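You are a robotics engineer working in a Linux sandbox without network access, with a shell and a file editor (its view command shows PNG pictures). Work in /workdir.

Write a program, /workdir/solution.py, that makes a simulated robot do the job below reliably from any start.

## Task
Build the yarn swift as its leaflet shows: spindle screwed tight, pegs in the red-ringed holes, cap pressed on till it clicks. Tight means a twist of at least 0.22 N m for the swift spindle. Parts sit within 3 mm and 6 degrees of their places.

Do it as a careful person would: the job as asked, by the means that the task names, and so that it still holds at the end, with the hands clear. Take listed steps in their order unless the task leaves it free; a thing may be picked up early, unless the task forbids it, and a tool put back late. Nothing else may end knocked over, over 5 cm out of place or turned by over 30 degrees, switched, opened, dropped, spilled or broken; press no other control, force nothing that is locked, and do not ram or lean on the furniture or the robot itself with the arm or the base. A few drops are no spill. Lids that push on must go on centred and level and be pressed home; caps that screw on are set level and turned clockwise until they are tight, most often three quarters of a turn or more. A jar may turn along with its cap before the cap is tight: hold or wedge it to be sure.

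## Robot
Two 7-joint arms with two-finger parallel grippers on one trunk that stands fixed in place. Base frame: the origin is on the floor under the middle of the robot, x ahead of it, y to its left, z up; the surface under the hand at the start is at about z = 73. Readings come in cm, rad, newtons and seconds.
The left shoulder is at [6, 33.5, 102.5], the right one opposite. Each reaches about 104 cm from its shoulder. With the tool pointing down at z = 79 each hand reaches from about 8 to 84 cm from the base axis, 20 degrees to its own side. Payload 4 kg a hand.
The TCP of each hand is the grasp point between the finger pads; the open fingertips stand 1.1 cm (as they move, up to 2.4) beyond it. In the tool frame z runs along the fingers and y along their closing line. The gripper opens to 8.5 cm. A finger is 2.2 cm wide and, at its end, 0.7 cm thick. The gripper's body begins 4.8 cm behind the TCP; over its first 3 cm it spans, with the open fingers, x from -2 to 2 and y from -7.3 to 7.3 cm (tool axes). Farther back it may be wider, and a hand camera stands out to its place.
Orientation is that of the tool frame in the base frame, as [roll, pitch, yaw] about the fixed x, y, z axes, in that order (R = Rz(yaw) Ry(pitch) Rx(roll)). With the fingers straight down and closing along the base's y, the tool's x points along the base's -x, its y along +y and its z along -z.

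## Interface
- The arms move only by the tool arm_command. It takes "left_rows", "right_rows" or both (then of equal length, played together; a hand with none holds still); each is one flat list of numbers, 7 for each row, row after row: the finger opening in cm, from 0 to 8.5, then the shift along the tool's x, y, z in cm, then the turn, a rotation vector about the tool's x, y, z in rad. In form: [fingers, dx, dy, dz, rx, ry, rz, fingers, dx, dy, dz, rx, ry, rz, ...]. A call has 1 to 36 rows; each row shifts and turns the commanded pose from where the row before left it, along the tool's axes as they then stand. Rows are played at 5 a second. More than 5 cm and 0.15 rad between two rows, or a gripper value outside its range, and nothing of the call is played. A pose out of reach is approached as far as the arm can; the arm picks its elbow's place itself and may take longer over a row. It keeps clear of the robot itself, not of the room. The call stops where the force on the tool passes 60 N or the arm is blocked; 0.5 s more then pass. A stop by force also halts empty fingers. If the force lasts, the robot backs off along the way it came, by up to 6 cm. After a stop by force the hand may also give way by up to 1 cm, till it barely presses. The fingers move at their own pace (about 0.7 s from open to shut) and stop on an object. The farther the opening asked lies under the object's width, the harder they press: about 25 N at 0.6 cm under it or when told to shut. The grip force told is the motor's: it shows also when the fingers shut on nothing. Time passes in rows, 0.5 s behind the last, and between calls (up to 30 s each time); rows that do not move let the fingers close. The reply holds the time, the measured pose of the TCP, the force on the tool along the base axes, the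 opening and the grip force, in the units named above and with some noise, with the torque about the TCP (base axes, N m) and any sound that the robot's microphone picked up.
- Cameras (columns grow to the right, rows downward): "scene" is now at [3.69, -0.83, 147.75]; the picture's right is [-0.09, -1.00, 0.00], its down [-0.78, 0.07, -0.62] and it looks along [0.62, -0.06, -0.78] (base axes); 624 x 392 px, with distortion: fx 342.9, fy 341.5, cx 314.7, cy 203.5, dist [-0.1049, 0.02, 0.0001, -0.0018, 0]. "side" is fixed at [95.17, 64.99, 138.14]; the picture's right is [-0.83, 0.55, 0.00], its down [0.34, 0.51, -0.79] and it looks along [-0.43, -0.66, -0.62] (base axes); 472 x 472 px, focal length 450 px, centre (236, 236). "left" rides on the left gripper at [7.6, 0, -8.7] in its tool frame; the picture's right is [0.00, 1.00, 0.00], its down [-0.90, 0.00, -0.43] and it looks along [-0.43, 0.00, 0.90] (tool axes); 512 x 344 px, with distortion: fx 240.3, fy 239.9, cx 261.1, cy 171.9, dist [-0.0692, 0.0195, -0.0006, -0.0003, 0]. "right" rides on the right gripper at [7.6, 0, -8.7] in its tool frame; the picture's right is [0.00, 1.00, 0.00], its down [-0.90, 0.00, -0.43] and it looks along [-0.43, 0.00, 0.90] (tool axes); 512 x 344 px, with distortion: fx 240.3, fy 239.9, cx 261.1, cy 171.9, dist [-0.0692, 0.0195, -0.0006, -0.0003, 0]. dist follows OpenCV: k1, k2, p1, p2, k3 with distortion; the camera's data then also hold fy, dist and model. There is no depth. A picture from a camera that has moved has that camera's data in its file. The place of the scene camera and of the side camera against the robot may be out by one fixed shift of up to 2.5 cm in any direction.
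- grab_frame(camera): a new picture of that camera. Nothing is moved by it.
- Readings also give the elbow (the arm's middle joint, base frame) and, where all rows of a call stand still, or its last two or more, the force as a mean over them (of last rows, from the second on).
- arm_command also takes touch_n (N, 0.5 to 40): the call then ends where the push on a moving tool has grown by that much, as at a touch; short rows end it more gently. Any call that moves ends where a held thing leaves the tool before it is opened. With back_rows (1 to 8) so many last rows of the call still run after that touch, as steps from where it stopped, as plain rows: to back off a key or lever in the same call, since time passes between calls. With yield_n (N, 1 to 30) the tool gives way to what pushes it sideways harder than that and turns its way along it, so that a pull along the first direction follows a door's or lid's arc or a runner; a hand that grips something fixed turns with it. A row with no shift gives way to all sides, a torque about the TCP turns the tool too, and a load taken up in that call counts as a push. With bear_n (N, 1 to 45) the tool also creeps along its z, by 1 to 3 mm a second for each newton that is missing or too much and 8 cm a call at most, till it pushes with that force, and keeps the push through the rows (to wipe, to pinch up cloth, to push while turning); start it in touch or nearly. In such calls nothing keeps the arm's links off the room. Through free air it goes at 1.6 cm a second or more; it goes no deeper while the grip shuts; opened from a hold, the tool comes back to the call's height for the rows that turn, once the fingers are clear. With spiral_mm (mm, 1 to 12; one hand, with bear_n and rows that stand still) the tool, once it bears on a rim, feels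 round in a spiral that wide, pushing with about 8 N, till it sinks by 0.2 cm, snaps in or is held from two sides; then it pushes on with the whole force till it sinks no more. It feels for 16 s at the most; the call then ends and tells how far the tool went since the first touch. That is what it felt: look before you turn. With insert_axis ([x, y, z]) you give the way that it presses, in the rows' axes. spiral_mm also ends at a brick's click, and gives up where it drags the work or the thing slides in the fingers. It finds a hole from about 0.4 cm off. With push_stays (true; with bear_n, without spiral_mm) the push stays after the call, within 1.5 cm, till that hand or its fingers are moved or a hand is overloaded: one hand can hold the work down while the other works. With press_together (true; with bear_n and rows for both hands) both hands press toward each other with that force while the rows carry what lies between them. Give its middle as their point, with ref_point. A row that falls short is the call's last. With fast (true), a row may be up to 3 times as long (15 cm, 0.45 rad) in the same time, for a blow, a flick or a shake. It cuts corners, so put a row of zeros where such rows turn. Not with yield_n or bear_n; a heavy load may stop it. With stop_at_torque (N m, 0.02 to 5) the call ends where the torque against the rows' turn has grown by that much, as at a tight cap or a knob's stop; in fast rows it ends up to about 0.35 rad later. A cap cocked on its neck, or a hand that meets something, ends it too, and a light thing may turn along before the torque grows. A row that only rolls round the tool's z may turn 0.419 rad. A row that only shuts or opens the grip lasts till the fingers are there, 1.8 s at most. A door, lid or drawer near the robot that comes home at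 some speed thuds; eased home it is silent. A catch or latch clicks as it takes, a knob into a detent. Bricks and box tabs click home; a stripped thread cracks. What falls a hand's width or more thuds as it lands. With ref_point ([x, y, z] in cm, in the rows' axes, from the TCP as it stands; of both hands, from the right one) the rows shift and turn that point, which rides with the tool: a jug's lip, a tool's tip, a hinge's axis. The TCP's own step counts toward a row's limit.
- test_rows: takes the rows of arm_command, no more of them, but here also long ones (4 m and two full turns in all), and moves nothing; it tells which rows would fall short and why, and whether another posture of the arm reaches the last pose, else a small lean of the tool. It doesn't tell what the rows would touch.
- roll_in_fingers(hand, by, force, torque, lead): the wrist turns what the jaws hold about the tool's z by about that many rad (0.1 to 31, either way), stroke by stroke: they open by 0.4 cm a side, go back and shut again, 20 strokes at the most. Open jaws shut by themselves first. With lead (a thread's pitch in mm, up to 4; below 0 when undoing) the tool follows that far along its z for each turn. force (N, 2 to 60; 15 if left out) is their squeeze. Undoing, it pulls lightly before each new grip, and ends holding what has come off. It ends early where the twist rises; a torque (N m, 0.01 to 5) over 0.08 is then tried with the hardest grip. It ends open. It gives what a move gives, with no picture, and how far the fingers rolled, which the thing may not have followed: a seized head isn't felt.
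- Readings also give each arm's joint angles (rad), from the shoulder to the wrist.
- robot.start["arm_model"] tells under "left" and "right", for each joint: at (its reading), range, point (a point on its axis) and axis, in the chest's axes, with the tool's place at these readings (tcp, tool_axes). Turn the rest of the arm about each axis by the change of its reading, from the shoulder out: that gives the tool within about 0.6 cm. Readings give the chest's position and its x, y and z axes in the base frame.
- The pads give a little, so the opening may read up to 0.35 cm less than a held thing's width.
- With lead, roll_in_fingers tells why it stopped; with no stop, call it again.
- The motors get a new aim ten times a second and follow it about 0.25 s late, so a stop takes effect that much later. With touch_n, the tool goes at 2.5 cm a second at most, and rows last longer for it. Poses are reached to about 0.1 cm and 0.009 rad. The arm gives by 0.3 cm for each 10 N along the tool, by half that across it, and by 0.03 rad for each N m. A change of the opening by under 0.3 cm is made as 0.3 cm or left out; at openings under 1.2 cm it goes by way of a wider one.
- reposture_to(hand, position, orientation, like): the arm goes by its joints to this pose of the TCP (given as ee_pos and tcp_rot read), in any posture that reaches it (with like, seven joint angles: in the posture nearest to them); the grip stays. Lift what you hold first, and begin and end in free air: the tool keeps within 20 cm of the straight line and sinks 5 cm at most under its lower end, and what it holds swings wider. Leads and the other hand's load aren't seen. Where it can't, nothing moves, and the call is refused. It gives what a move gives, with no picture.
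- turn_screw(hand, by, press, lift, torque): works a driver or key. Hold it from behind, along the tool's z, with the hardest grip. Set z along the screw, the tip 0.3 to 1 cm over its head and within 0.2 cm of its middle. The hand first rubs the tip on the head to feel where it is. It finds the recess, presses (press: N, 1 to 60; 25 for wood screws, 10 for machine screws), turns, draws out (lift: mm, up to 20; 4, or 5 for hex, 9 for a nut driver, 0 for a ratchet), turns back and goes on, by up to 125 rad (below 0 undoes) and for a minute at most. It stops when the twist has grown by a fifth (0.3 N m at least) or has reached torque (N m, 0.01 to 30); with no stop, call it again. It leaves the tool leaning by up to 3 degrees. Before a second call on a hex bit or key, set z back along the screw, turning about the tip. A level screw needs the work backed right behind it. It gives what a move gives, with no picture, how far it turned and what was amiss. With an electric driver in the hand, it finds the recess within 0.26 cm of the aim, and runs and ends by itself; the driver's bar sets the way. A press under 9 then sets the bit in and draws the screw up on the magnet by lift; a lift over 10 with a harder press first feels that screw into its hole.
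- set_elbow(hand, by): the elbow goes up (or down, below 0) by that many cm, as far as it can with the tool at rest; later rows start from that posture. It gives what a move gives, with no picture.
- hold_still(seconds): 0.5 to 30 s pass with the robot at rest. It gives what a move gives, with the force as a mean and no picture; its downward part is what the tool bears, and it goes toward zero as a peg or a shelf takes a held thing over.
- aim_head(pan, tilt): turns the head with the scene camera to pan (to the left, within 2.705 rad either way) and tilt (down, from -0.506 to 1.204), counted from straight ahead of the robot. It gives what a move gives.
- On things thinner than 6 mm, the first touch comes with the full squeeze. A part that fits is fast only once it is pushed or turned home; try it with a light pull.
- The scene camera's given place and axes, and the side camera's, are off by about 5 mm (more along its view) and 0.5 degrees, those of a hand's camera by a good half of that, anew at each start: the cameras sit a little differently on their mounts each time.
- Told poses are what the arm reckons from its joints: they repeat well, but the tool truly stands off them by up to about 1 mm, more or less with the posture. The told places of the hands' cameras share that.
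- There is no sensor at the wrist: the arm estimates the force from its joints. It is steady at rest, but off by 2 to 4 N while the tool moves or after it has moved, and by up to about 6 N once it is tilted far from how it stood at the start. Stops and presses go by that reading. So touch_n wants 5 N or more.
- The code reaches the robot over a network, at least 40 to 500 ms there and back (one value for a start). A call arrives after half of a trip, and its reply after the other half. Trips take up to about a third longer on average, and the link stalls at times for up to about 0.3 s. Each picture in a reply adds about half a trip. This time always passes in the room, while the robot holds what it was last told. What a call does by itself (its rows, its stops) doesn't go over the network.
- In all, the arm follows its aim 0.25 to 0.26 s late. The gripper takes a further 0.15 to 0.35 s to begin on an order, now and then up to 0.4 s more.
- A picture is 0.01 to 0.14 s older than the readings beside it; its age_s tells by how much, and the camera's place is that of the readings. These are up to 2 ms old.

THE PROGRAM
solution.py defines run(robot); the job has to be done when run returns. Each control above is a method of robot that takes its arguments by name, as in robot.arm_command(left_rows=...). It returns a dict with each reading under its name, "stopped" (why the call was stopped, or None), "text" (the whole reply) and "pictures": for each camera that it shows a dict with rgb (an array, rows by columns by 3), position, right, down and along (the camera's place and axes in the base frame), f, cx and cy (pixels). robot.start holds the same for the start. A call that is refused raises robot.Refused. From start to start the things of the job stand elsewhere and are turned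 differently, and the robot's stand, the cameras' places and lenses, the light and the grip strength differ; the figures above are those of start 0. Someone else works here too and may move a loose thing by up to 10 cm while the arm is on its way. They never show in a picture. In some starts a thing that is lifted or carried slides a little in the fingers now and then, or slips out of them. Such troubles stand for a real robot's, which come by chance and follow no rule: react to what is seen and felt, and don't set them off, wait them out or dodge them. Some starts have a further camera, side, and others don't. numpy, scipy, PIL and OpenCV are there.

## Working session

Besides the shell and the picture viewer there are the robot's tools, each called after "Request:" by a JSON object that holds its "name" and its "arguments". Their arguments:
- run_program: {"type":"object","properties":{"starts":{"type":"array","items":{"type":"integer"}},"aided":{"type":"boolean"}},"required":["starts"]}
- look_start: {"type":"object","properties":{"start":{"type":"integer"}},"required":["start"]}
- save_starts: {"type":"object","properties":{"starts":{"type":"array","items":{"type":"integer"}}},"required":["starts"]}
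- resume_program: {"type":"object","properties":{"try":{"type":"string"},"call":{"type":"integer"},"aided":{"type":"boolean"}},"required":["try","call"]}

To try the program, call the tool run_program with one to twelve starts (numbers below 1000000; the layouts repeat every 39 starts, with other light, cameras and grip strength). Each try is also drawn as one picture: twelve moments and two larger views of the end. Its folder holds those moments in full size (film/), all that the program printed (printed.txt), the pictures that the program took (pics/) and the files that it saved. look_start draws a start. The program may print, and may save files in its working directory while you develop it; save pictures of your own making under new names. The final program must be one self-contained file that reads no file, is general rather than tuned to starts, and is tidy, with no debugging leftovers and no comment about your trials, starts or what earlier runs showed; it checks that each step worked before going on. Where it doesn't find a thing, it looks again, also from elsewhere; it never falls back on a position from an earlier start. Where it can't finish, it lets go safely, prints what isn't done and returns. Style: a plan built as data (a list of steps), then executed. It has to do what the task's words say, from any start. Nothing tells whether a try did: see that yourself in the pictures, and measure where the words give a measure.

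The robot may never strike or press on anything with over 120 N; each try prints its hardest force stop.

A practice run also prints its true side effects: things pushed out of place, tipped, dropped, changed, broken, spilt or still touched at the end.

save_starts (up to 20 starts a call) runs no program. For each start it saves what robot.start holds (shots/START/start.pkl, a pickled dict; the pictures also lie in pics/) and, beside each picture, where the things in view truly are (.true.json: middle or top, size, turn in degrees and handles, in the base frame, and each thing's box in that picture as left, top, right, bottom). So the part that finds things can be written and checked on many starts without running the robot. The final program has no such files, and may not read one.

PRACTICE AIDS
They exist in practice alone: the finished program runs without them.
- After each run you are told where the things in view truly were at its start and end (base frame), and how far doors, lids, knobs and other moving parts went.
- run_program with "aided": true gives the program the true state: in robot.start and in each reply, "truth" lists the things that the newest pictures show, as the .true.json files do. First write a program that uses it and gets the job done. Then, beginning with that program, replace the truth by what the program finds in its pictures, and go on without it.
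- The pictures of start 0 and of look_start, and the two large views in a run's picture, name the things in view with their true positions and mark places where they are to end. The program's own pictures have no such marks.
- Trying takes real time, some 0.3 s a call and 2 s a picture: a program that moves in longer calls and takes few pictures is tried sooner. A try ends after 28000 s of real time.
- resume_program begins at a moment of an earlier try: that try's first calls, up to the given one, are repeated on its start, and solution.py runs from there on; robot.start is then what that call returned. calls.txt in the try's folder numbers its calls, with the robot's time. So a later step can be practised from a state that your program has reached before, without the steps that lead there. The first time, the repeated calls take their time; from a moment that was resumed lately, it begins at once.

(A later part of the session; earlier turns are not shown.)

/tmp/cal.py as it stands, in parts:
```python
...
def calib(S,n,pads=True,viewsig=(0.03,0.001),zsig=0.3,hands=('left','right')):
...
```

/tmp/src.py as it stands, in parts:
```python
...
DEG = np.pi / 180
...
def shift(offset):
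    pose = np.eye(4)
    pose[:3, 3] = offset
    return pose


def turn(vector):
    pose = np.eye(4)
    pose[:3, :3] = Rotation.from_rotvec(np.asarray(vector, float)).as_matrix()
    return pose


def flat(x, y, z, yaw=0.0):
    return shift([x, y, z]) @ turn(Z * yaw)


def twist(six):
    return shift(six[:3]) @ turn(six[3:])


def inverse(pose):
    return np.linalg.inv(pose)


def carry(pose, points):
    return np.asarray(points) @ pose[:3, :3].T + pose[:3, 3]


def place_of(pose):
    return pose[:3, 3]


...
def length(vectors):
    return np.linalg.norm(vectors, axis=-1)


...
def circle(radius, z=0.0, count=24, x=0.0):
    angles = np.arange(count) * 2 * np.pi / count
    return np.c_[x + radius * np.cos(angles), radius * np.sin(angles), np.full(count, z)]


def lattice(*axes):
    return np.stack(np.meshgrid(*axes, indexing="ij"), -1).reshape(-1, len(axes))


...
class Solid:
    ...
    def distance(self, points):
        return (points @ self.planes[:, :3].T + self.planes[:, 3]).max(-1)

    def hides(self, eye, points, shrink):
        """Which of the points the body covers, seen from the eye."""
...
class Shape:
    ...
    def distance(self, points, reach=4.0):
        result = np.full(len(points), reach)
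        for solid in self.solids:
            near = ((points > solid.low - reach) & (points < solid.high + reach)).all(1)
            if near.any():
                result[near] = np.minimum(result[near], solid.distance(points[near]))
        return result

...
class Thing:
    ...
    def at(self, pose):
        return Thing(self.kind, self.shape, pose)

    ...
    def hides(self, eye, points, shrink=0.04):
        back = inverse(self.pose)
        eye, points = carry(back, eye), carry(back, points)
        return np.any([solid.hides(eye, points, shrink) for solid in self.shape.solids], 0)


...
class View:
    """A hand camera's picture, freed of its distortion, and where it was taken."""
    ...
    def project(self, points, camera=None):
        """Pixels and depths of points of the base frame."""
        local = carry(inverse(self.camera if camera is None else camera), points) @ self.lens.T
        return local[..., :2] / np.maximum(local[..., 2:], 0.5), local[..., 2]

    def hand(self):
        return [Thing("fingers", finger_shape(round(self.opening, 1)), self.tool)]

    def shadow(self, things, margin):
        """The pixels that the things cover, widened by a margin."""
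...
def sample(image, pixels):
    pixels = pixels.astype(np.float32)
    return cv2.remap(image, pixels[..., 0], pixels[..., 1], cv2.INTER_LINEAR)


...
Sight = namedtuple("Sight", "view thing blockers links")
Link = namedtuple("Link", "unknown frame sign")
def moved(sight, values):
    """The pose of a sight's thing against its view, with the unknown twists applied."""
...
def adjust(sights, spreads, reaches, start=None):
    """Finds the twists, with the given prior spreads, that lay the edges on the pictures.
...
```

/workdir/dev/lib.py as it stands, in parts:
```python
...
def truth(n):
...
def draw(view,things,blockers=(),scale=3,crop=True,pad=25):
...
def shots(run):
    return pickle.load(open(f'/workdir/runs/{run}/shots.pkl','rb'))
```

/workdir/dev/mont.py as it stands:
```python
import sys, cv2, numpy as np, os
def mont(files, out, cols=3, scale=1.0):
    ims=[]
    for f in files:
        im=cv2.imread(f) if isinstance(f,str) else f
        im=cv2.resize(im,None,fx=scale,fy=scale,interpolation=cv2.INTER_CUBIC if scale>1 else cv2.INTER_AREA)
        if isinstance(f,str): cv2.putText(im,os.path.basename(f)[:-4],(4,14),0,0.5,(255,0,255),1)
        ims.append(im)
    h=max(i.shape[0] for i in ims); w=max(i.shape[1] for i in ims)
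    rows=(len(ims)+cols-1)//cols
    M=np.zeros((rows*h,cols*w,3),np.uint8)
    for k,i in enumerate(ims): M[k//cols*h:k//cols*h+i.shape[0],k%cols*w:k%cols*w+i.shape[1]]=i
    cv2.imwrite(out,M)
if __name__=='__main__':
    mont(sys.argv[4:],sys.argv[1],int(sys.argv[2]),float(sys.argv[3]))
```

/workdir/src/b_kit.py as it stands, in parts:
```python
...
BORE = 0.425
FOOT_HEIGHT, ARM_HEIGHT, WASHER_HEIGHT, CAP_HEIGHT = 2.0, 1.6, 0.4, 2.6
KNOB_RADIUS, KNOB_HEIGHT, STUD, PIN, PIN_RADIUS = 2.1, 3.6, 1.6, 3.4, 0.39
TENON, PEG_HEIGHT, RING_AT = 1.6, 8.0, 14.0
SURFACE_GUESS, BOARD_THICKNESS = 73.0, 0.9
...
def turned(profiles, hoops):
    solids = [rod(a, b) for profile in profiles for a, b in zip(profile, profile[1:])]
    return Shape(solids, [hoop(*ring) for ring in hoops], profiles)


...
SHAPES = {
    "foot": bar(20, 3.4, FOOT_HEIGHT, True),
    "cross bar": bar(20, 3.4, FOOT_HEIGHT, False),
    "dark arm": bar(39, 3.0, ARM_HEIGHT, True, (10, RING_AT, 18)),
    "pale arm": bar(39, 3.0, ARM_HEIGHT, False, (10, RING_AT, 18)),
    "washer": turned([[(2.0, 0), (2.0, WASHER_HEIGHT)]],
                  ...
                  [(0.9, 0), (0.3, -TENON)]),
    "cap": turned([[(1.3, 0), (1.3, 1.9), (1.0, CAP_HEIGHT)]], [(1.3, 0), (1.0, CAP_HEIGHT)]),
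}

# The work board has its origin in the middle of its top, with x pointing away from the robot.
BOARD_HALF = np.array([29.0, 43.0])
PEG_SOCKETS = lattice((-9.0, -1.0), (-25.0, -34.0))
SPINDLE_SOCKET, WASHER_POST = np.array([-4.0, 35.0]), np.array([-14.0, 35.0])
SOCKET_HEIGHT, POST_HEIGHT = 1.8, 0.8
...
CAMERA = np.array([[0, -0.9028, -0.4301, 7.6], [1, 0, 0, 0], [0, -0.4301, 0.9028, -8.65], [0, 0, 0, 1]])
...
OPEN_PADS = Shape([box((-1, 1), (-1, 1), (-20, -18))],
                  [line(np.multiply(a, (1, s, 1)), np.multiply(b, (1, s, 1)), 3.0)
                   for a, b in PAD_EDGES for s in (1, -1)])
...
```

View /tmp/a.png

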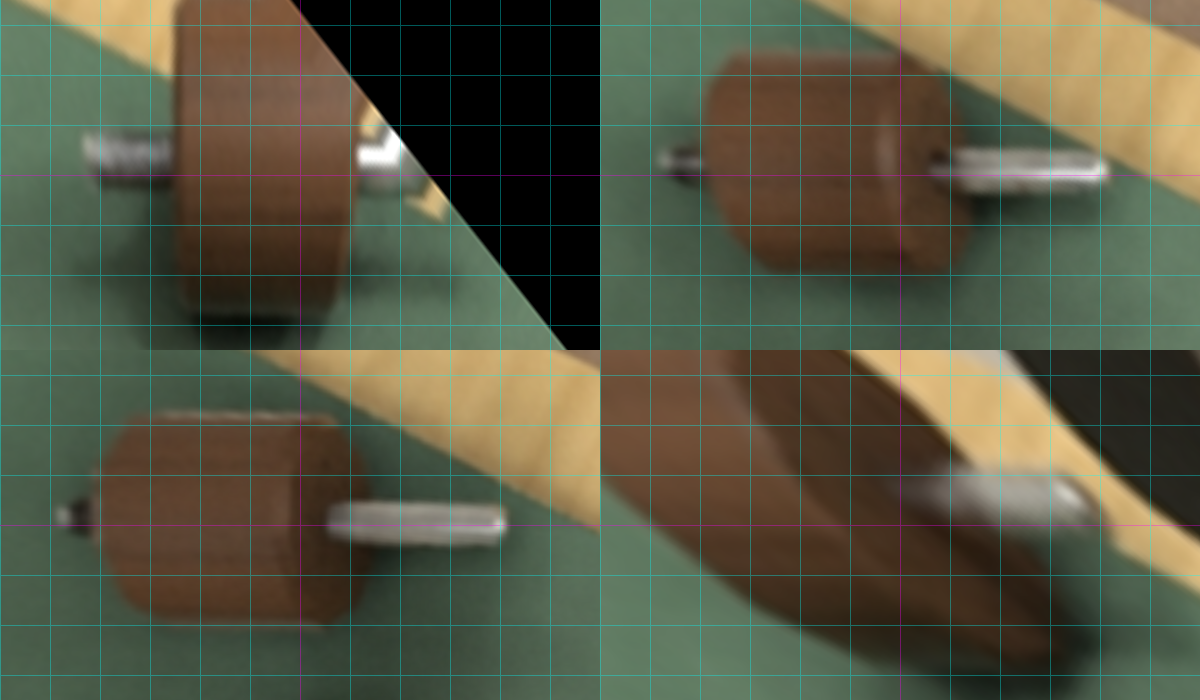

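```bash
cd /workdir; sed -i 's/= 2.1, 3.6, 1.6, 3.4, 0.39/= 2.1, 3.4, 1.8, 3.4, 0.39/' src/b_kit.py
cat > /tmp/col.py <<'E'
exec(open('/workdir/dev/lib.py').read())
from collections import defaultdict
D=defaultdict(list); G=[]
for n in (0,1,3,4,10,12,14,18,22,23,30,38):
    T=truth(n)
    for s in shots(f'005_start{n}'):
        v=View(s,8.5,CAMERA); im=np.log(np.maximum(v.smooth,0)+8)
        g=(im[...,1]-im[...,0]>0.08)&(im[...,1]-im[...,2]>0.05)&(v.smooth[...,1]>30)
        if g.mean()<0.03: continue
        ref=np.median(im[g],0); G.append(np.r_[ref[0]-ref[1],ref[2]-ref[1],ref[1]])
        f=im-ref; F=np.stack([f[...,0]-f[...,1],f[...,2]-f[...,1],f[...,1]],-1)
        D['board'].append(F[g][::200])
        for t in T:
            if t.kind in('board','leaflet'): continue
            if t.kind in('foot','cross bar'): P=np.c_[np.r_[np.linspace(-8,-3,8),np.linspace(3,8,8)],np.zeros(16),np.full(16,2)]
            elif 'arm' in t.kind: P=np.c_[np.r_[np.linspace(-8,-3,8),np.linspace(3,8,8)],np.zeros(16),np.full(16,1.6)]
            elif t.kind=='peg': P=np.array([[0,0,z] for z in (5,6,7)])
            elif t.kind=='washer': P=circle(1.2,0.4,8)
            elif t.kind=='cap': P=circle(0.4,1.3,4)
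            else: P=circle(0.6,0,6)
            P=carry(t.pose,P); px,d=v.project(P)
            ok=(d>5)&(sample(v.inside.astype(np.float32),px[None])[0]>0.99)&(sample(v.shadow(v.hand(),4).astype(np.float32),px[None])[0]<0.01)
            for o in T:
                if o is not t and o.kind!='board': ok&=~o.hides(place_of(v.camera),P,-0.3)
            if ok.any(): D[t.kind].append(sample(F,px[ok][None])[0])
        P=np.array([[x,y,73] for x,y in lattice(np.linspace(-20,20,5),(-46,46))]); B=[t for t in T if t.kind=='board']
        if B:
            P=carry(B[0].pose,P-[0,0,73.9]); px,d=v.project(P); ok=(d>5)&(sample(v.inside.astype(np.float32),px[None])[0]>0.99)&(sample(v.shadow(v.hand(),4).astype(np.float32),px[None])[0]<0.01)
            if ok.any(): D['table'].append(sample(F,px[ok][None])[0])
G=np.array(G); print('ref',np.percentile(G,[0,16,50,84,100],axis=0).T)
for k,v in D.items():
    v=np.vstack(v); print(f'{k:10s}',len(v),*np.percentile(v,[3,16,50,84,97],axis=0).T.round(2))
E
python3 /tmp/col.py
```

```text
ref [[-0.248 -0.227 -0.187 -0.145 -0.1  ]
 [-0.27  -0.244 -0.209 -0.171 -0.132]
 [ 4.653  4.751  4.9    5.021  5.136]]
board      26763 [-0.02 -0.01  0.    0.02  0.05] [-0.02 -0.01  0.    0.01  0.02] [-0.3  -0.11 -0.    0.06  0.11]
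foot       796 [0.39 0.43 0.46 0.47 0.48] [-0.33 -0.31 -0.29 -0.25 -0.22] [0.18 0.21 0.26 0.3  0.32]
cross bar  720 [0.58 0.63 0.67 0.7  0.72] [-0.29 -0.27 -0.23 -0.15 -0.09] [-0.17 -0.1  -0.05  0.02  0.12]
washer     362 [0.15 0.17 0.2  0.23 0.24] [0.12 0.14 0.15 0.18 0.21] [0.48 0.53 0.66 0.73 0.76]
dark arm   701 [0.4  0.44 0.47 0.5  0.53] [-0.09 -0.05 -0.01  0.02  0.04] [-0.46 -0.38 -0.24 -0.12 -0.04]
spindle    253 [0.39 0.46 0.5  0.55 0.56] [-0.17 -0.14 -0.08 -0.02  0.02] [-0.96 -0.76 -0.35 -0.19 -0.12]
table      304 [0.25 0.33 0.37 0.39 0.4 ] [-0.22 -0.2  -0.16  0.    0.12] [-0.09  0.17  0.32  0.4   0.49]
pale arm   736 [0.11 0.25 0.32 0.34 0.35] [-0.12 -0.12 -0.1  -0.06 -0.02] [0.3  0.43 0.48 0.53 0.59]
peg        501 [0.59 0.67 0.71 0.74 0.75] [-0.39 -0.36 -0.32 -0.25 -0.17] [-0.65 -0.52 -0.32 -0.12 -0.01]
cap        163 [0.92 0.99 1.13 1.23 1.28] [-0.02  0.05  0.09  0.12  0.13] [-0.98 -0.78 -0.52 -0.26 -0.17]
```

```bash
cd /workdir; cat > src/d_finding.py <<'E'


# ---------------------------------------------------------------- finding things by colour

# Mean and spread of log(red / green), log(blue / green) and log(green), against the board's.
TINTS = {
    "board": ((0, 0, -0.1), (0.08, 0.08, 0.6)),
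    "foot": ((0.46, -0.29, 0.2), (0.07, 0.07, 0.25)),
    "cross bar": ((0.67, -0.23, -0.05), (0.08, 0.1, 0.25)),
    "dark arm": ((0.47, -0.01, -0.25), (0.08, 0.08, 0.3)),
    "pale arm": ((0.3, -0.09, 0.48), (0.1, 0.07, 0.16)),
    "washer": ((0.2, 0.15, 0.62), (0.08, 0.08, 0.22)),
    "spindle": ((0.5, -0.08, -0.45), (0.09, 0.1, 0.45)),
    "peg": ((0.71, -0.32, -0.35), (0.09, 0.11, 0.4)),
    "cap": ((1.13, 0.09, -0.5), (0.18, 0.12, 0.45)),
}
# Length, width and height of the patch of its colour that a lying part shows from above.
PATCHES = {
    "foot": (20, 3.4, 2.0), "cross bar": (20, 3.4, 2.0), "dark arm": (39, 3.0, 1.6),
    "pale arm": (39, 3.0, 1.6), "washer": (3.4, 3.4, 0.8), "spindle": (3.4, 3.4, 2.1),
    "peg": (8.0, 1.4, 0.9), "cap": (2.4, 2.4, 1.3),
}
BARS = ("dark arm", "pale arm", "cross bar", "foot")
MAP_STEP = 0.5
MAP = np.stack(np.meshgrid(np.arange(5, 115, MAP_STEP), np.arange(-80, 80, MAP_STEP), indexing="ij"), -1)


def likeness(view, kind):
    """For each pixel, how like the colour of that kind of thing it is, from 0 to 1."""
    red, green, blue = np.moveaxis(np.log(np.maximum(view.smooth, 0) + 8), -1, 0)
    tints = np.stack([red - green, blue - green, green], -1)
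    board = (tints[..., 0] < -0.04) & (tints[..., 1] < -0.05) & (view.smooth[..., 1] > 35)
    if board.mean() < 0.02:
        return np.zeros_like(red)
    mean, spread = np.float32(TINTS[kind])
    return np.exp(-0.5 * (((tints - np.median(tints[board], 0) - mean) / spread) ** 2).sum(-1))


def colour_at(points, kind, views, covers):
    """How like the kind's colour the points look, and how well they are seen."""
    total, weight = np.zeros((2,) + points.shape[:-1], np.float32)
    for view in views:
        pixels, depth = view.project(points)
        free = view.inside & ~view.shadow(view.hand() + covers, 2)
        seen = sample(free.astype(np.float32), pixels) * (depth > 3) * (30 / np.maximum(depth, 15)) ** 2
        total += seen * sample(likeness(view, kind), pixels)
        weight += seen
    return total / np.maximum(weight, 1e-6), np.minimum(weight * 5, 1)


def patches(kind, size, height, yaws, views, covers, count=2):
    """The places (x, y, yaw) where a rectangle of the kind's colour shows best."""
    like, seen = colour_at(np.dstack([MAP, np.full(MAP.shape[:2], height)]), kind, views, covers)
    like = like * seen + 0.2 * (1 - seen)
    half = np.array(size) / 2
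    span = np.arange(-int(length(half + 3) / MAP_STEP), int(length(half + 3) / MAP_STEP) + 1) * MAP_STEP
    x, y = np.meshgrid(span, span, indexing="ij")
    scores = []
    for yaw in yaws:
        c, s = np.cos(yaw), np.sin(yaw)
        out = np.maximum(np.abs(c * x + s * y) - half[0], np.abs(c * y - s * x) - half[1])
        inner, rim = np.clip(0.5 - out / MAP_STEP, 0, 1), (out > 0.9) & (out < 2.4)
        scores.append(cv2.filter2D(like, -1, inner / inner.sum() - 0.7 * rim / rim.sum()))
    best, turns, found = np.max(scores, 0), np.argmax(scores, 0), []
    while len(found) < count and best.max() > (0.15 if not found else 0.7 * found[0][0]):
        cell = np.unravel_index(best.argmax(), best.shape)
        found.append((best[cell], (*MAP[cell], yaws[turns[cell]])))
        best[length(MAP - MAP[cell]) < 3] = 0
    return [place for _, place in found]


def lying(kind, x, y, z, yaw):
    """The pose of a turned part on its side, with the middle of its body over x, y."""
    radius, middle = BODIES[kind]
    return flat(x, y, z + radius, yaw) @ turn(Y * np.pi / 2) @ shift(-Z * middle)


def ways_to_rest(kind, x, y, z, yaw):
    """The poses in which a part may rest, given where its colour shows."""
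    upright = flat(x, y, z, yaw)
    if kind in BARS:
        return [upright]
    if kind == "washer":
        return [upright, shift(Z * POST_HEIGHT) @ upright]
    if kind == "peg":
        return [lying(kind, x, y, z, yaw + a) for a in (0, np.pi)]
    on_side = [lying(kind, x, y, z, a) for a in np.arange(0, 360, 20) * DEG]
    if kind == "spindle":
        return on_side + [shift(Z * 2.0) @ upright]
    return on_side + [upright, upright @ shift(Z * CAP_HEIGHT) @ turn(X * np.pi)]


def middle_of(thing):
    return carry(thing.pose, (thing.shape.low + thing.shape.high) / 2)


def refit(thing, views, others, spread, reaches):
    """The thing fitted to the views, with the share and the amount of edge that bear it out."""
    links = [Link(0, shift(middle_of(thing)), 1)]
    sights = [Sight(view, thing, view.hand() + others, links) for view in views]
    values, scores = adjust(sights, [spread], reaches)
    amount = scores[:, 1].sum()
    share = amount / max((scores[:, 1] / np.maximum(scores[:, 0], 1e-6)).sum(), 1e-6)
    return moved(sights[0], values), share, amount


def best_fit(candidates, views, others):
    """The candidate whose edges the views bear out best, fitted to them; None if none is."""
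    spread = (0.6, 0.6, 0.1, 0.02, 0.02, 0.15)
    for reaches, keep in (((4,), 4), ((5, 3, 2), 1)):
        fits = [refit(thing, views, others, spread, reaches) for thing in candidates]
        fits = sorted(fits, key=lambda fit: -fit[2] * fit[1] ** 2)[:keep]
        candidates = [fit[0] for fit in fits]
    return candidates[0] if fits and fits[0][1] > 0.3 and fits[0][2] > 15 else None


def on_board(board, points, margin=0.0):
    local = carry(inverse(board.pose), points)
    return (np.abs(local[..., :2]) < BOARD_HALF - margin).all(-1)


def find_board(views):
    """The green board, as the rectangle of its size that holds the most green."""
    top = SURFACE_GUESS + BOARD_THICKNESS
    like, seen = colour_at(np.dstack([MAP, np.full(MAP.shape[:2], top)]), "board", views, [])
    green = cv2.morphologyEx((like * seen > 0.4).astype(np.uint8), cv2.MORPH_OPEN, np.ones((3, 3)))
    if green.sum() * MAP_STEP ** 2 < 1500:
        return None
    places = patches("board", 2 * BOARD_HALF, top, np.arange(-15, 16, 1.5) * DEG, views, [], 1)
    candidates = [Thing("board", SHAPES["board"], flat(x, y, top, yaw)) for x, y, yaw in places]
    return best_fit(candidates, views, [])


def find(kind, views, board, others):
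    """A loose part of that kind that is none of the others; None if it does not show."""
    top = board.pose[2, 3]
    span, width, height = PATCHES[kind]
    yaws = np.arange(0, 180, 120 / span if span > width else 180) * DEG
    poses = []
    for x, y, yaw in patches(kind, (span, width), top + height, yaws, views, others):
        z = top if on_board(board, [x, y, top]) else top - BOARD_THICKNESS
        poses += ways_to_rest(kind, x, y, z, yaw)
    if kind == "peg":
        sockets = [board.pose @ shift([x, y, SOCKET_HEIGHT]) for x, y in PEG_SOCKETS]
        for pose in sockets:
            shaft = carry(pose, np.outer(np.arange(1, 7.5, 0.5), Z))[None]
            like, seen = colour_at(shaft, kind, views, [t for t in others if t.kind != "peg"])
            if (like * seen).mean() > 0.3 and all(t.distance(shaft[0]).min() > 0 for t in others):
                return best_fit([Thing(kind, SHAPES[kind], pose)], views, others + [board])
    return best_fit([Thing(kind, SHAPES[kind], pose) for pose in poses], views, others + [board])


def calibrate(views_by_hand, bars, others):
    """How each camera sits on its hand, from the bars and the open finger pads in its views.

    Returns the mounts, and the height by which the bars truly lie above where they were found.
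    """
    spreads = [(0.3,) * 3 + (0.006,) * 3] * 2 + [(0, 0, 0.3, 0, 0, 0)]
    spreads += [(1, 1, 0.02, 0.001, 0.001, 0.05)] * len(bars)
    sights = []
    for hand, views in enumerate(views_by_hand):
        for view in views:
            mount = Link(hand, view.camera, -1)
            links = [Link(2, np.eye(4), 1), Link(len(spreads), view.tool, -1), mount]
            spreads.append((0.04,) * 3 + (0.001,) * 3)
            sights.append(Sight(view, Thing("pads", OPEN_PADS, view.tool), [], [mount]))
            for n, thing in enumerate(bars):
                blockers = view.hand() + others + [b for b in bars if b is not thing]
                sights.append(Sight(view, thing, blockers, [Link(3 + n, thing.pose, 1)] + links))
    values, _ = adjust(sights, spreads, (8, 6, 4, 3, 2, 2))
    return [views[0].mount @ twist(value) for views, value in zip(views_by_hand, values)], values[2, 2]
E
python3 - <<'E'
s=open('/workdir/src/b_kit.py').read()
s=s.replace('''    "cap": turned([[(1.3, 0), (1.3, 1.9), (1.0, CAP_HEIGHT)]], [(1.3, 0), (1.0, CAP_HEIGHT)]),
}
''','''    "cap": turned([[(1.3, 0), (1.3, 1.9), (1.0, CAP_HEIGHT)]],
                  [(1.3, 0), (1.0, CAP_HEIGHT), (BORE, 0, 0, 2.0)]),
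}
# Radius and middle height of the body that a turned part lies on.
BODIES = {"spindle": (2.05, KNOB_HEIGHT / 2), "peg": (0.9, PEG_HEIGHT / 2), "cap": (1.3, CAP_HEIGHT / 2)}
''')
open('/workdir/src/b_kit.py','w').write(s)
E
cat > /tmp/fd.py <<'E'
exec(open('/workdir/dev/lib.py').read())
def survey(n,use=(0,1,2)):
    S=shots(f'005_start{n}')
    VH=[[View(s,8.5,CAMERA) for s in S if s['cam']==h] for h in('left','right')]
    VH=[[v[k] for k in use] for v in VH]; V=VH[0]+VH[1]
    t0=time.time()
    board=find_board(V)
    found=[Thing('leaflet',SHAPES['leaflet'],board.pose@shift([19,0,0]))]
    for k in BARS:
        t=find(k,V,board,found)
        if t: found.append(t)
        else: print('missing',k)
    t1=time.time()
    M,dz=calibrate(VH,found[1:],found[:1])
    for vs,m in zip(VH,M):
        for v in vs: v.mount=m
    t2=time.time()
    board,sh,am=refit(board.at(shift(Z*dz)@board.pose),V,found,(0.5,0.5,0,0,0,0.02),(4,3,2))
    found=found[:1]+[refit(t.at(shift(Z*dz)@t.pose),V,[o for o in found if o is not t],(0.5,0.5,0.02,0.002,0.002,0.05),(3,2))[0] for t in found[1:]]
    for k in ['peg']*4+['washer','spindle','cap']:
        t=find(k,V,board,found)
        if t: found.append(t)
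        else: print('missing',k)
    print(n,'times',round(t1-t0,1),round(t2-t1,1),round(time.time()-t2,1),'dz',round(dz,2),'board',board.pose[:3,3],round(sh,2))
    return V,board,found
if __name__=='__main__':
  for n in map(int,sys.argv[1:]):
    V,board,found=survey(n)
    T=truth(n); o=''
    for t in found[1:]:
        c=middle_of(t); e=min((length(c-(middle_of(u) if u.kind!='spindle' else place_of(u.pose))) for u in T if u.kind==t.kind),default=-1)
        _,sh,am=refit(t,V,[u for u in found if u is not t],(0,)*6,(2,))
        o+=f'{t.kind[:3]} {e:.2f}/{sh:.2f}'+(f' z{t.pose[2,2]:.1f}' if t.pose[2,2]<0.9 else '')+' | '
    print('   ',o)
    ims=[draw(v,found[1:]+[board],found,scale=2,crop=False) for v in V]
    mont(ims,f'/tmp/f{n}.png',2)
E
python3 /tmp/fd.py 0 1 3 4 10 12 14 18 22 23 30 38
```

```text
0 times 1.9 0.5 3.4 dz -0.26 board [75.155 -3.413 73.709] 0.8
    dar 0.14/0.80 | pal 0.14/0.78 | cro 0.36/0.90 | foo 0.45/0.71 | peg 0.25/0.79 | peg 0.31/0.86 | peg 0.39/0.84 | peg 0.35/0.77 | was 0.17/0.87 | spi 0.57/0.58 z-0.0 | cap 0.30/0.72 | 
1 times 1.9 0.5 3.4 dz -0.02 board [65.557 -2.954 73.578] 0.79
    dar 0.17/0.82 | pal 0.28/0.84 | cro 0.32/0.85 | foo 0.19/0.78 | peg 0.42/0.72 | peg 0.29/0.79 | peg 0.44/0.86 | peg 0.37/0.86 | was 0.08/0.90 | spi 0.42/0.56 z0.0 | cap 0.43/0.78 | 
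3 times 2.0 0.5 3.3 dz 0.19 board [74.305 -3.331 73.811] 0.79
    dar 0.25/0.66 | pal 0.44/0.76 | cro 0.10/0.84 | foo 0.81/0.70 | peg 0.52/0.84 | peg 0.59/0.82 | peg 0.51/0.86 | peg 0.67/0.79 | was 0.16/0.88 | spi 1.24/0.82 z-0.0 | cap 0.26/0.80 | 
4 times 1.9 0.4 3.4 dz -0.09 board [52.059  0.206 73.736] 0.92
    dar 0.41/0.73 | pal 0.07/0.84 | cro 0.37/0.82 | foo 0.07/0.84 | peg 0.07/0.77 | peg 0.17/0.75 | peg 0.20/0.65 | peg 0.09/0.76 | was 0.22/0.85 | spi 0.43/0.59 z-0.0 | cap 0.24/0.81 | 
10 times 1.9 0.5 3.4 dz 0.1 board [68.567 -8.044 73.487] 0.63
    dar 0.44/0.76 | pal 0.13/0.91 | cro 0.27/0.73 | foo 0.09/0.84 | peg 0.34/0.77 | peg 0.30/0.88 | peg 0.33/0.76 | peg 6.07/0.56 z0.0 | was 1.27/0.79 | spi 0.95/0.68 z0.0 | cap 0.39/0.90 | 
12 times 1.8 0.5 3.4 dz -0.01 board [69.609 -3.371 73.492] 0.74
    dar 0.16/0.74 | pal 0.69/0.74 | cro 0.18/0.80 | foo 0.34/0.49 | peg 0.75/0.89 | peg 0.71/0.88 | peg 0.82/0.85 | peg 0.84/0.88 | was 0.11/0.81 | spi 0.24/0.61 z0.0 | cap 0.51/0.78 | 
14 times 1.8 0.4 3.5 dz 0.33 board [56.125 -2.898 74.037] 0.78
    dar 0.22/0.67 | pal 0.37/0.72 | cro 0.36/0.65 | foo 0.29/0.72 | peg 0.35/0.81 | peg 0.34/0.81 | peg 0.23/0.74 | peg 0.28/0.82 | was 0.06/0.70 | spi 0.53/0.57 z0.0 | cap 0.26/0.72 | 
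missing peg
18 times 1.9 0.5 4.1 dz 0.1 board [72.845  2.663 73.436] 0.57
    dar 0.13/0.78 | pal 0.35/0.78 | cro 0.28/0.88 | foo 0.26/0.82 | peg 5.20/0.42 z0.0 | peg 6.52/0.40 z-0.0 | peg 5.17/0.37 z0.0 | was 0.23/0.86 | spi 0.58/0.59 z-0.0 | cap 0.48/0.89 | 
22 times 1.9 0.5 3.0 dz 0.54 board [72.827  7.626 73.922] 0.77
    dar 0.12/0.86 | pal 0.17/0.82 | cro 0.27/0.90 | foo 0.61/0.55 | peg 0.23/0.83 | peg 0.19/0.88 | peg 0.29/0.81 | peg 0.29/0.84 | was 0.18/0.87 | spi 0.20/0.72 z0.0 | cap 0.35/0.75 | 
23 times 1.9 0.5 4.1 dz -0.39 board [75.504 -9.305 73.507] 0.58
    dar 0.22/0.79 | pal 0.58/0.80 | cro 0.51/0.85 | foo 0.59/0.34 | peg 6.38/0.51 z0.0 | peg 6.03/0.53 z-0.0 | peg 5.19/0.48 z0.0 | peg 5.95/0.46 z0.0 | was 0.39/0.85 | spi 0.74/0.63 z0.0 | cap 0.57/0.85 | 
30 times 1.9 0.5 3.9 dz 0.25 board [ 77.622 -13.227  73.935] 0.69
    dar 0.11/0.88 | pal 0.12/0.93 | cro 0.36/0.86 | foo 0.74/0.54 | peg 0.10/0.89 | peg 0.11/0.89 | peg 0.11/0.89 | peg 0.11/0.89 | was 0.14/0.88 | spi 0.24/0.66 z-0.0 | cap 1.58/0.37 z-0.0 | 
38 times 1.8 0.5 3.0 dz 0.35 board [68.37  -7.052 73.801] 0.79
    dar 0.32/0.76 | pal 0.21/0.86 | cro 0.35/0.78 | foo 0.26/0.77 | peg 0.20/0.80 | peg 0.27/0.79 | peg 0.19/0.85 | peg 0.26/0.85 | was 0.31/0.87 | spi 0.20/0.56 z-0.1 | cap 0.25/0.81 | 
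```

```bash
cd /workdir; python3 - <<'E'
s=open('/workdir/src/d_finding.py').read()
s=s.replace('''    spread = (0.6, 0.6, 0.1, 0.02, 0.02, 0.15)
    for reaches''','''    spread = (0.6, 0.6, 0.01, 0.001, 0.001, 0.15)
    for reaches''')
s=s.replace('''def find_board(views):''','''def find_board(views, top):''').replace('''    top = SURFACE_GUESS + BOARD_THICKNESS
    like''','''    like''').replace("(0, 0, 0.3, 0, 0, 0)","(0, 0, 0.15, 0, 0, 0)")
open('/workdir/src/d_finding.py','w').write(s)
s=open('/tmp/fd.py').read()
s=s.replace('use=(0,1,2)','use=(0,1,2,3)').replace('board=find_board(V)','board=find_board(V,73.9)').replace("board,sh,am=refit(board.at(shift(Z*dz)@board.pose),V,found,(0.5,0.5,0,0,0,0.02),(4,3,2))","board=find_board(V,73.9+dz); board,sh,am=refit(board,V,found,(0.5,0.5,0,0,0,0.02),(4,3,2))")
open('/tmp/fd.py','w').write(s)
E
python3 /tmp/fd.py 0 1 3 4 10 12 14 18 22 23 30 38
```

```text
0 times 2.5 0.7 4.8 dz -0.05 board [75.176 -3.284 73.847] 0.9
    dar 0.11/0.80 | pal 0.12/0.80 | cro 0.25/0.86 | foo 0.22/0.83 | peg 0.18/0.78 | peg 0.23/0.83 | peg 0.20/0.78 | peg 0.22/0.77 | was 0.17/0.84 | spi 0.30/0.53 z-0.0 | cap 0.13/0.70 | 
1 times 2.3 0.7 5.2 dz -0.16 board [65.472 -2.766 73.713] 0.85
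    dar 0.24/0.80 | pal 0.23/0.84 | cro 0.24/0.81 | foo 0.28/0.80 | peg 0.23/0.72 | peg 0.21/0.79 | peg 0.27/0.84 | peg 0.23/0.85 | was 0.20/0.86 | spi 0.37/0.56 z0.0 | cap 0.29/0.73 | 
3 times 2.2 0.7 4.5 dz 0.3 board [74.229 -3.308 74.139] 0.83
    dar 0.36/0.72 | pal 0.38/0.81 | cro 0.42/0.88 | foo 0.46/0.78 | peg 0.32/0.82 | peg 0.28/0.80 | peg 0.36/0.83 | peg 0.31/0.83 | was 0.34/0.87 | spi 0.81/0.75 z-0.0 | cap 0.35/0.75 z0.0 | 
4 times 2.2 0.6 4.7 dz -0.01 board [51.938  0.226 73.806] 0.92
    dar 0.11/0.75 | pal 0.07/0.85 | cro 0.08/0.87 | foo 0.07/0.87 | peg 0.11/0.68 | peg 0.10/0.70 | peg 0.13/0.68 | peg 0.09/0.73 | was 0.12/0.84 | spi 0.22/0.53 z-0.0 | cap 0.13/0.71 | 
10 times 2.2 0.6 4.5 dz -0.07 board [68.571 -7.955 73.774] 0.62
    dar 0.24/0.81 | pal 0.13/0.91 | cro 0.17/0.82 | foo 0.13/0.86 | peg 0.07/0.91 | peg 0.13/0.89 | peg 0.14/0.90 | peg 0.17/0.89 | was 0.25/0.81 | spi 0.35/0.64 z0.0 | cap 0.17/0.89 | 
12 times 2.2 0.6 4.8 dz -0.24 board [69.587 -3.116 73.64 ] 0.85
    dar 0.24/0.75 | pal 0.36/0.77 | cro 0.25/0.83 | foo 0.29/0.78 | peg 0.43/0.68 | peg 0.32/0.86 | peg 0.45/0.61 | peg 0.35/0.74 | was 0.27/0.78 | spi 0.32/0.62 z0.0 | cap 0.32/0.80 | 
14 times 2.1 0.5 4.9 dz 0.25 board [56.22  -2.856 74.102] 0.69
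    dar 0.26/0.67 | pal 0.26/0.74 | cro 0.35/0.64 | foo 0.23/0.72 | peg 0.22/0.77 | peg 0.21/0.78 | peg 0.24/0.73 | peg 0.22/0.81 | was 0.26/0.64 | spi 0.39/0.44 z0.0 | cap 0.24/0.69 | 
18 times 2.2 0.6 4.3 dz -0.03 board [73.421  3.088 73.813] 0.93
    dar 0.12/0.81 | pal 0.15/0.89 | cro 0.15/0.89 | foo 0.86/0.36 | peg 0.15/0.77 | peg 0.13/0.85 | peg 0.15/0.78 | peg 0.17/0.83 | was 0.15/0.85 | spi 0.18/0.55 z0.0 | cap 0.16/0.86 | 
22 times 2.1 0.6 4.1 dz 0.06 board [72.828  7.649 73.953] 0.84
    dar 0.07/0.85 | pal 0.16/0.79 | cro 0.08/0.88 | foo 0.17/0.77 | peg 0.23/0.70 | peg 0.18/0.74 | peg 0.20/0.80 | peg 0.23/0.77 | was 0.11/0.86 | spi 0.18/0.70 z0.0 | cap 0.28/0.63 z-0.0 | 
23 times 2.2 0.7 4.9 dz -0.22 board [75.701 -8.872 73.612] 0.9
    dar 0.23/0.80 | pal 0.40/0.86 | cro 0.83/0.20 | foo 0.29/0.85 | peg 0.49/0.81 | peg 0.54/0.85 | peg 6.51/0.65 z0.0 | peg 6.54/0.55 z0.0 | was 0.30/0.85 | spi 0.46/0.60 z0.0 | cap 0.37/0.81 | 
missing pale arm
30 times 2.3 0.5 5.7 dz -0.04 board [ 78.551 -13.152  73.859] 0.89
    dar 0.13/0.89 | cro 0.07/0.93 | foo 0.46/0.52 | peg 0.17/0.88 | peg 0.23/0.90 | peg 0.22/0.88 | peg 0.32/0.90 | was 0.07/0.87 | spi 0.14/0.65 z0.0 | cap 1.35/0.52 z-0.0 | 
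38 times 2.2 0.7 4.5 dz 0.04 board [68.456 -7.026 73.881] 0.83
    dar 0.14/0.81 | pal 0.17/0.91 | cro 0.16/0.88 | foo 0.25/0.86 | peg 0.19/0.81 | peg 0.19/0.80 | peg 0.20/0.82 | peg 0.19/0.85 | was 0.15/0.85 | spi 0.12/0.53 z-0.0 | cap 0.35/0.76 | 
```

```bash
cd /workdir; cat > /tmp/c2.py <<'E'
exec(open('/tmp/cal.py').read().split("if __name__")[0])
for n in (3,12,14,23,1,0):
    S=shots(f'005_start{n}')
    for pads in (False,True):
        x,sc,sights,V=calib(S,n,pads)
        print(n,pads,(x[:2]*[1,1,1,57,57,57]).ravel().round(2),'dz',x[2,2].round(2),x[3:7,[0,1]].ravel().round(2),'view',(x[7:].std(0)*[1,1,1,57,57,57]).round(2))
    print([ (s['cam'],round(s['f'],1),round(s['fy'],1),s['age_s']) for s in S])
E
python3 /tmp/c2.py
```

```text
3 False [-0.27 -0.02 -0.08 -0.19  0.06  0.45 -0.23 -0.    0.34 -0.18 -0.09 -0.22] dz 0.11 [ 0.   -0.12  0.    0.12 -0.05 -0.04 -0.08  0.04] view [0.01 0.   0.   0.01 0.02 0.01]
3 True [ 0.12 -0.07 -0.39 -0.37 -0.13  0.2  -0.08 -0.1  -0.1  -0.39 -0.2  -0.31] dz 0.49 [-0.09 -0.33  0.09  0.32 -0.11 -0.27 -0.24 -0.03] view [0.02 0.01 0.01 0.04 0.04 0.01]
[('left', 240.3, 239.9, 0.106), ('right', 240.3, 239.9, 0.083), ('left', 240.3, 239.9, 0.111), ('right', 240.3, 239.9, 0.084), ('left', 240.3, 239.9, 0.106), ('right', 240.3, 239.9, 0.093), ('left', 240.3, 239.9, 0.105), ('right', 240.3, 239.9, 0.092)]
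12 False [-0.1  -0.07 -0.5  -0.05 -0.16 -0.16 -0.12  0.42  0.22  0.11 -0.11  0.01] dz -0.17 [ 0.02 -0.01  0.02 -0.02 -0.05  0.07  0.07 -0.1 ] view [0.01 0.01 0.01 0.03 0.01 0.01]
12 True [ 0.07  0.16 -0.3   0.29 -0.3  -0.27  0.08 -0.14  0.22 -0.55 -0.23 -0.15] dz -0.28 [-0.03 -0.01  0.11 -0.03 -0.1   0.05  0.14 -0.16] view [0.04 0.03 0.03 0.06 0.03 0.04]
[('left', 240.3, 239.9, 0.044), ('right', 240.3, 239.9, 0.034), ('left', 240.3, 239.9, 0.025), ('right', 240.3, 239.9, 0.038), ('left', 240.3, 239.9, 0.031), ('right', 240.3, 239.9, 0.044), ('left', 240.3, 239.9, 0.026), ('right', 240.3, 239.9, 0.026)]
14 False [ 0.25  0.07  0.21 -0.11  0.09 -0.25 -0.06  0.03 -0.15 -0.14  0.22 -0.31] dz 0.05 [-0.03 -0.09 -0.05  0.03  0.    0.07  0.06  0.13] view [0.   0.01 0.01 0.02 0.01 0.01]
14 True [-0.05 -0.2  -0.09 -0.5   0.27  0.01 -0.08 -0.02 -0.1  -0.27  0.12 -0.15] dz 0.2 [-0.06 -0.13 -0.19  0.09 -0.03  0.15  0.05  0.13] view [0.03 0.04 0.04 0.03 0.07 0.05]
[('left', 240.3, 239.9, 0.097), ('right', 240.3, 239.9, 0.085), ('left', 240.3, 239.9, 0.071), ('right', 240.3, 239.9, 0.076), ('left', 240.3, 239.9, 0.098), ('right', 240.3, 239.9, 0.086), ('left', 240.3, 239.9, 0.068), ('right', 240.3, 239.9, 0.089)]
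23 False [ 0.23  0.05  0.41  0.05  0.02  0.58 -0.54 -0.1  -0.19  0.18  0.79 -0.74] dz 0.04 [-0.46  0.38 -0.17 -0.35  0.03 -0.19  0.48  0.06] view [0.01 0.   0.   0.01 0.02 0.01]
23 True [-0.08 -0.    0.52  0.09  0.71 -0.07 -0.2   0.21  0.12  0.34  0.49 -0.59] dz -0.16 [-0.    0.05  0.04 -0.08  0.    0.03  0.25 -0.28] view [0.01 0.01 0.01 0.02 0.01 0.02]
[('left', 240.3, 239.9, 0.044), ('right', 240.3, 239.9, 0.047), ('left', 240.3, 239.9, 0.027), ('right', 240.3, 239.9, 0.054), ('left', 240.3, 239.9, 0.041), ('right', 240.3, 239.9, 0.035), ('left', 240.3, 239.9, 0.042), ('right', 240.3, 239.9, 0.049)]
1 False [-0.32  0.03 -0.28  0.15  0.18  0.1  -0.01 -0.04 -0.52 -0.07 -0.04 -0.34] dz -0.26 [ 0.07 -0.03  0.1   0.03 -0.01  0.06  0.01  0.11] view [0.01 0.01 0.01 0.01 0.01 0.02]
1 True [-0.21  0.29 -0.12  0.52  0.1   0.01 -0.1   0.08 -0.69  0.06  0.06 -0.29] dz -0.22 [ 0.11  0.03  0.03  0.07 -0.    0.04 -0.02  0.07] view [0.03 0.03 0.04 0.03 0.04 0.03]
[('left', 240.3, 239.9, 0.128), ('right', 240.3, 239.9, 0.118), ('left', 240.3, 239.9, 0.111), ('right', 240.3, 239.9, 0.108), ('left', 240.3, 239.9, 0.114), ('right', 240.3, 239.9, 0.107), ('left', 240.3, 239.9, 0.12), ('right', 240.3, 239.9, 0.113)]
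0 False [-0.13 -0.03  0.28  0.06  0.08  0.18 -0.04 -0.03 -0.14 -0.    0.22  0.33] dz 0.15 [ 0.06  0.08  0.01 -0.16 -0.02  0.05 -0.03  0.09] view [0.01 0.   0.01 0.02 0.01 0.01]
0 True [-0.2  -0.08  0.45  0.11  0.14  0.05 -0.05 -0.1  -0.01  0.03  0.26  0.35] dz -0.03 [ 0.06  0.16  0.05 -0.2  -0.03  0.09 -0.03  0.14] view [0.01 0.01 0.01 0.02 0.02 0.02]
[('left', 240.3, 239.9, 0.035), ('right', 240.3, 239.9, 0.024), ('left', 240.3, 239.9, 0.043), ('right', 240.3, 239.9, 0.022), ('left', 240.3, 239.9, 0.04), ('right', 240.3, 239.9, 0.042), ('left', 240.3, 239.9, 0.05), ('right', 240.3, 239.9, 0.029)]
```

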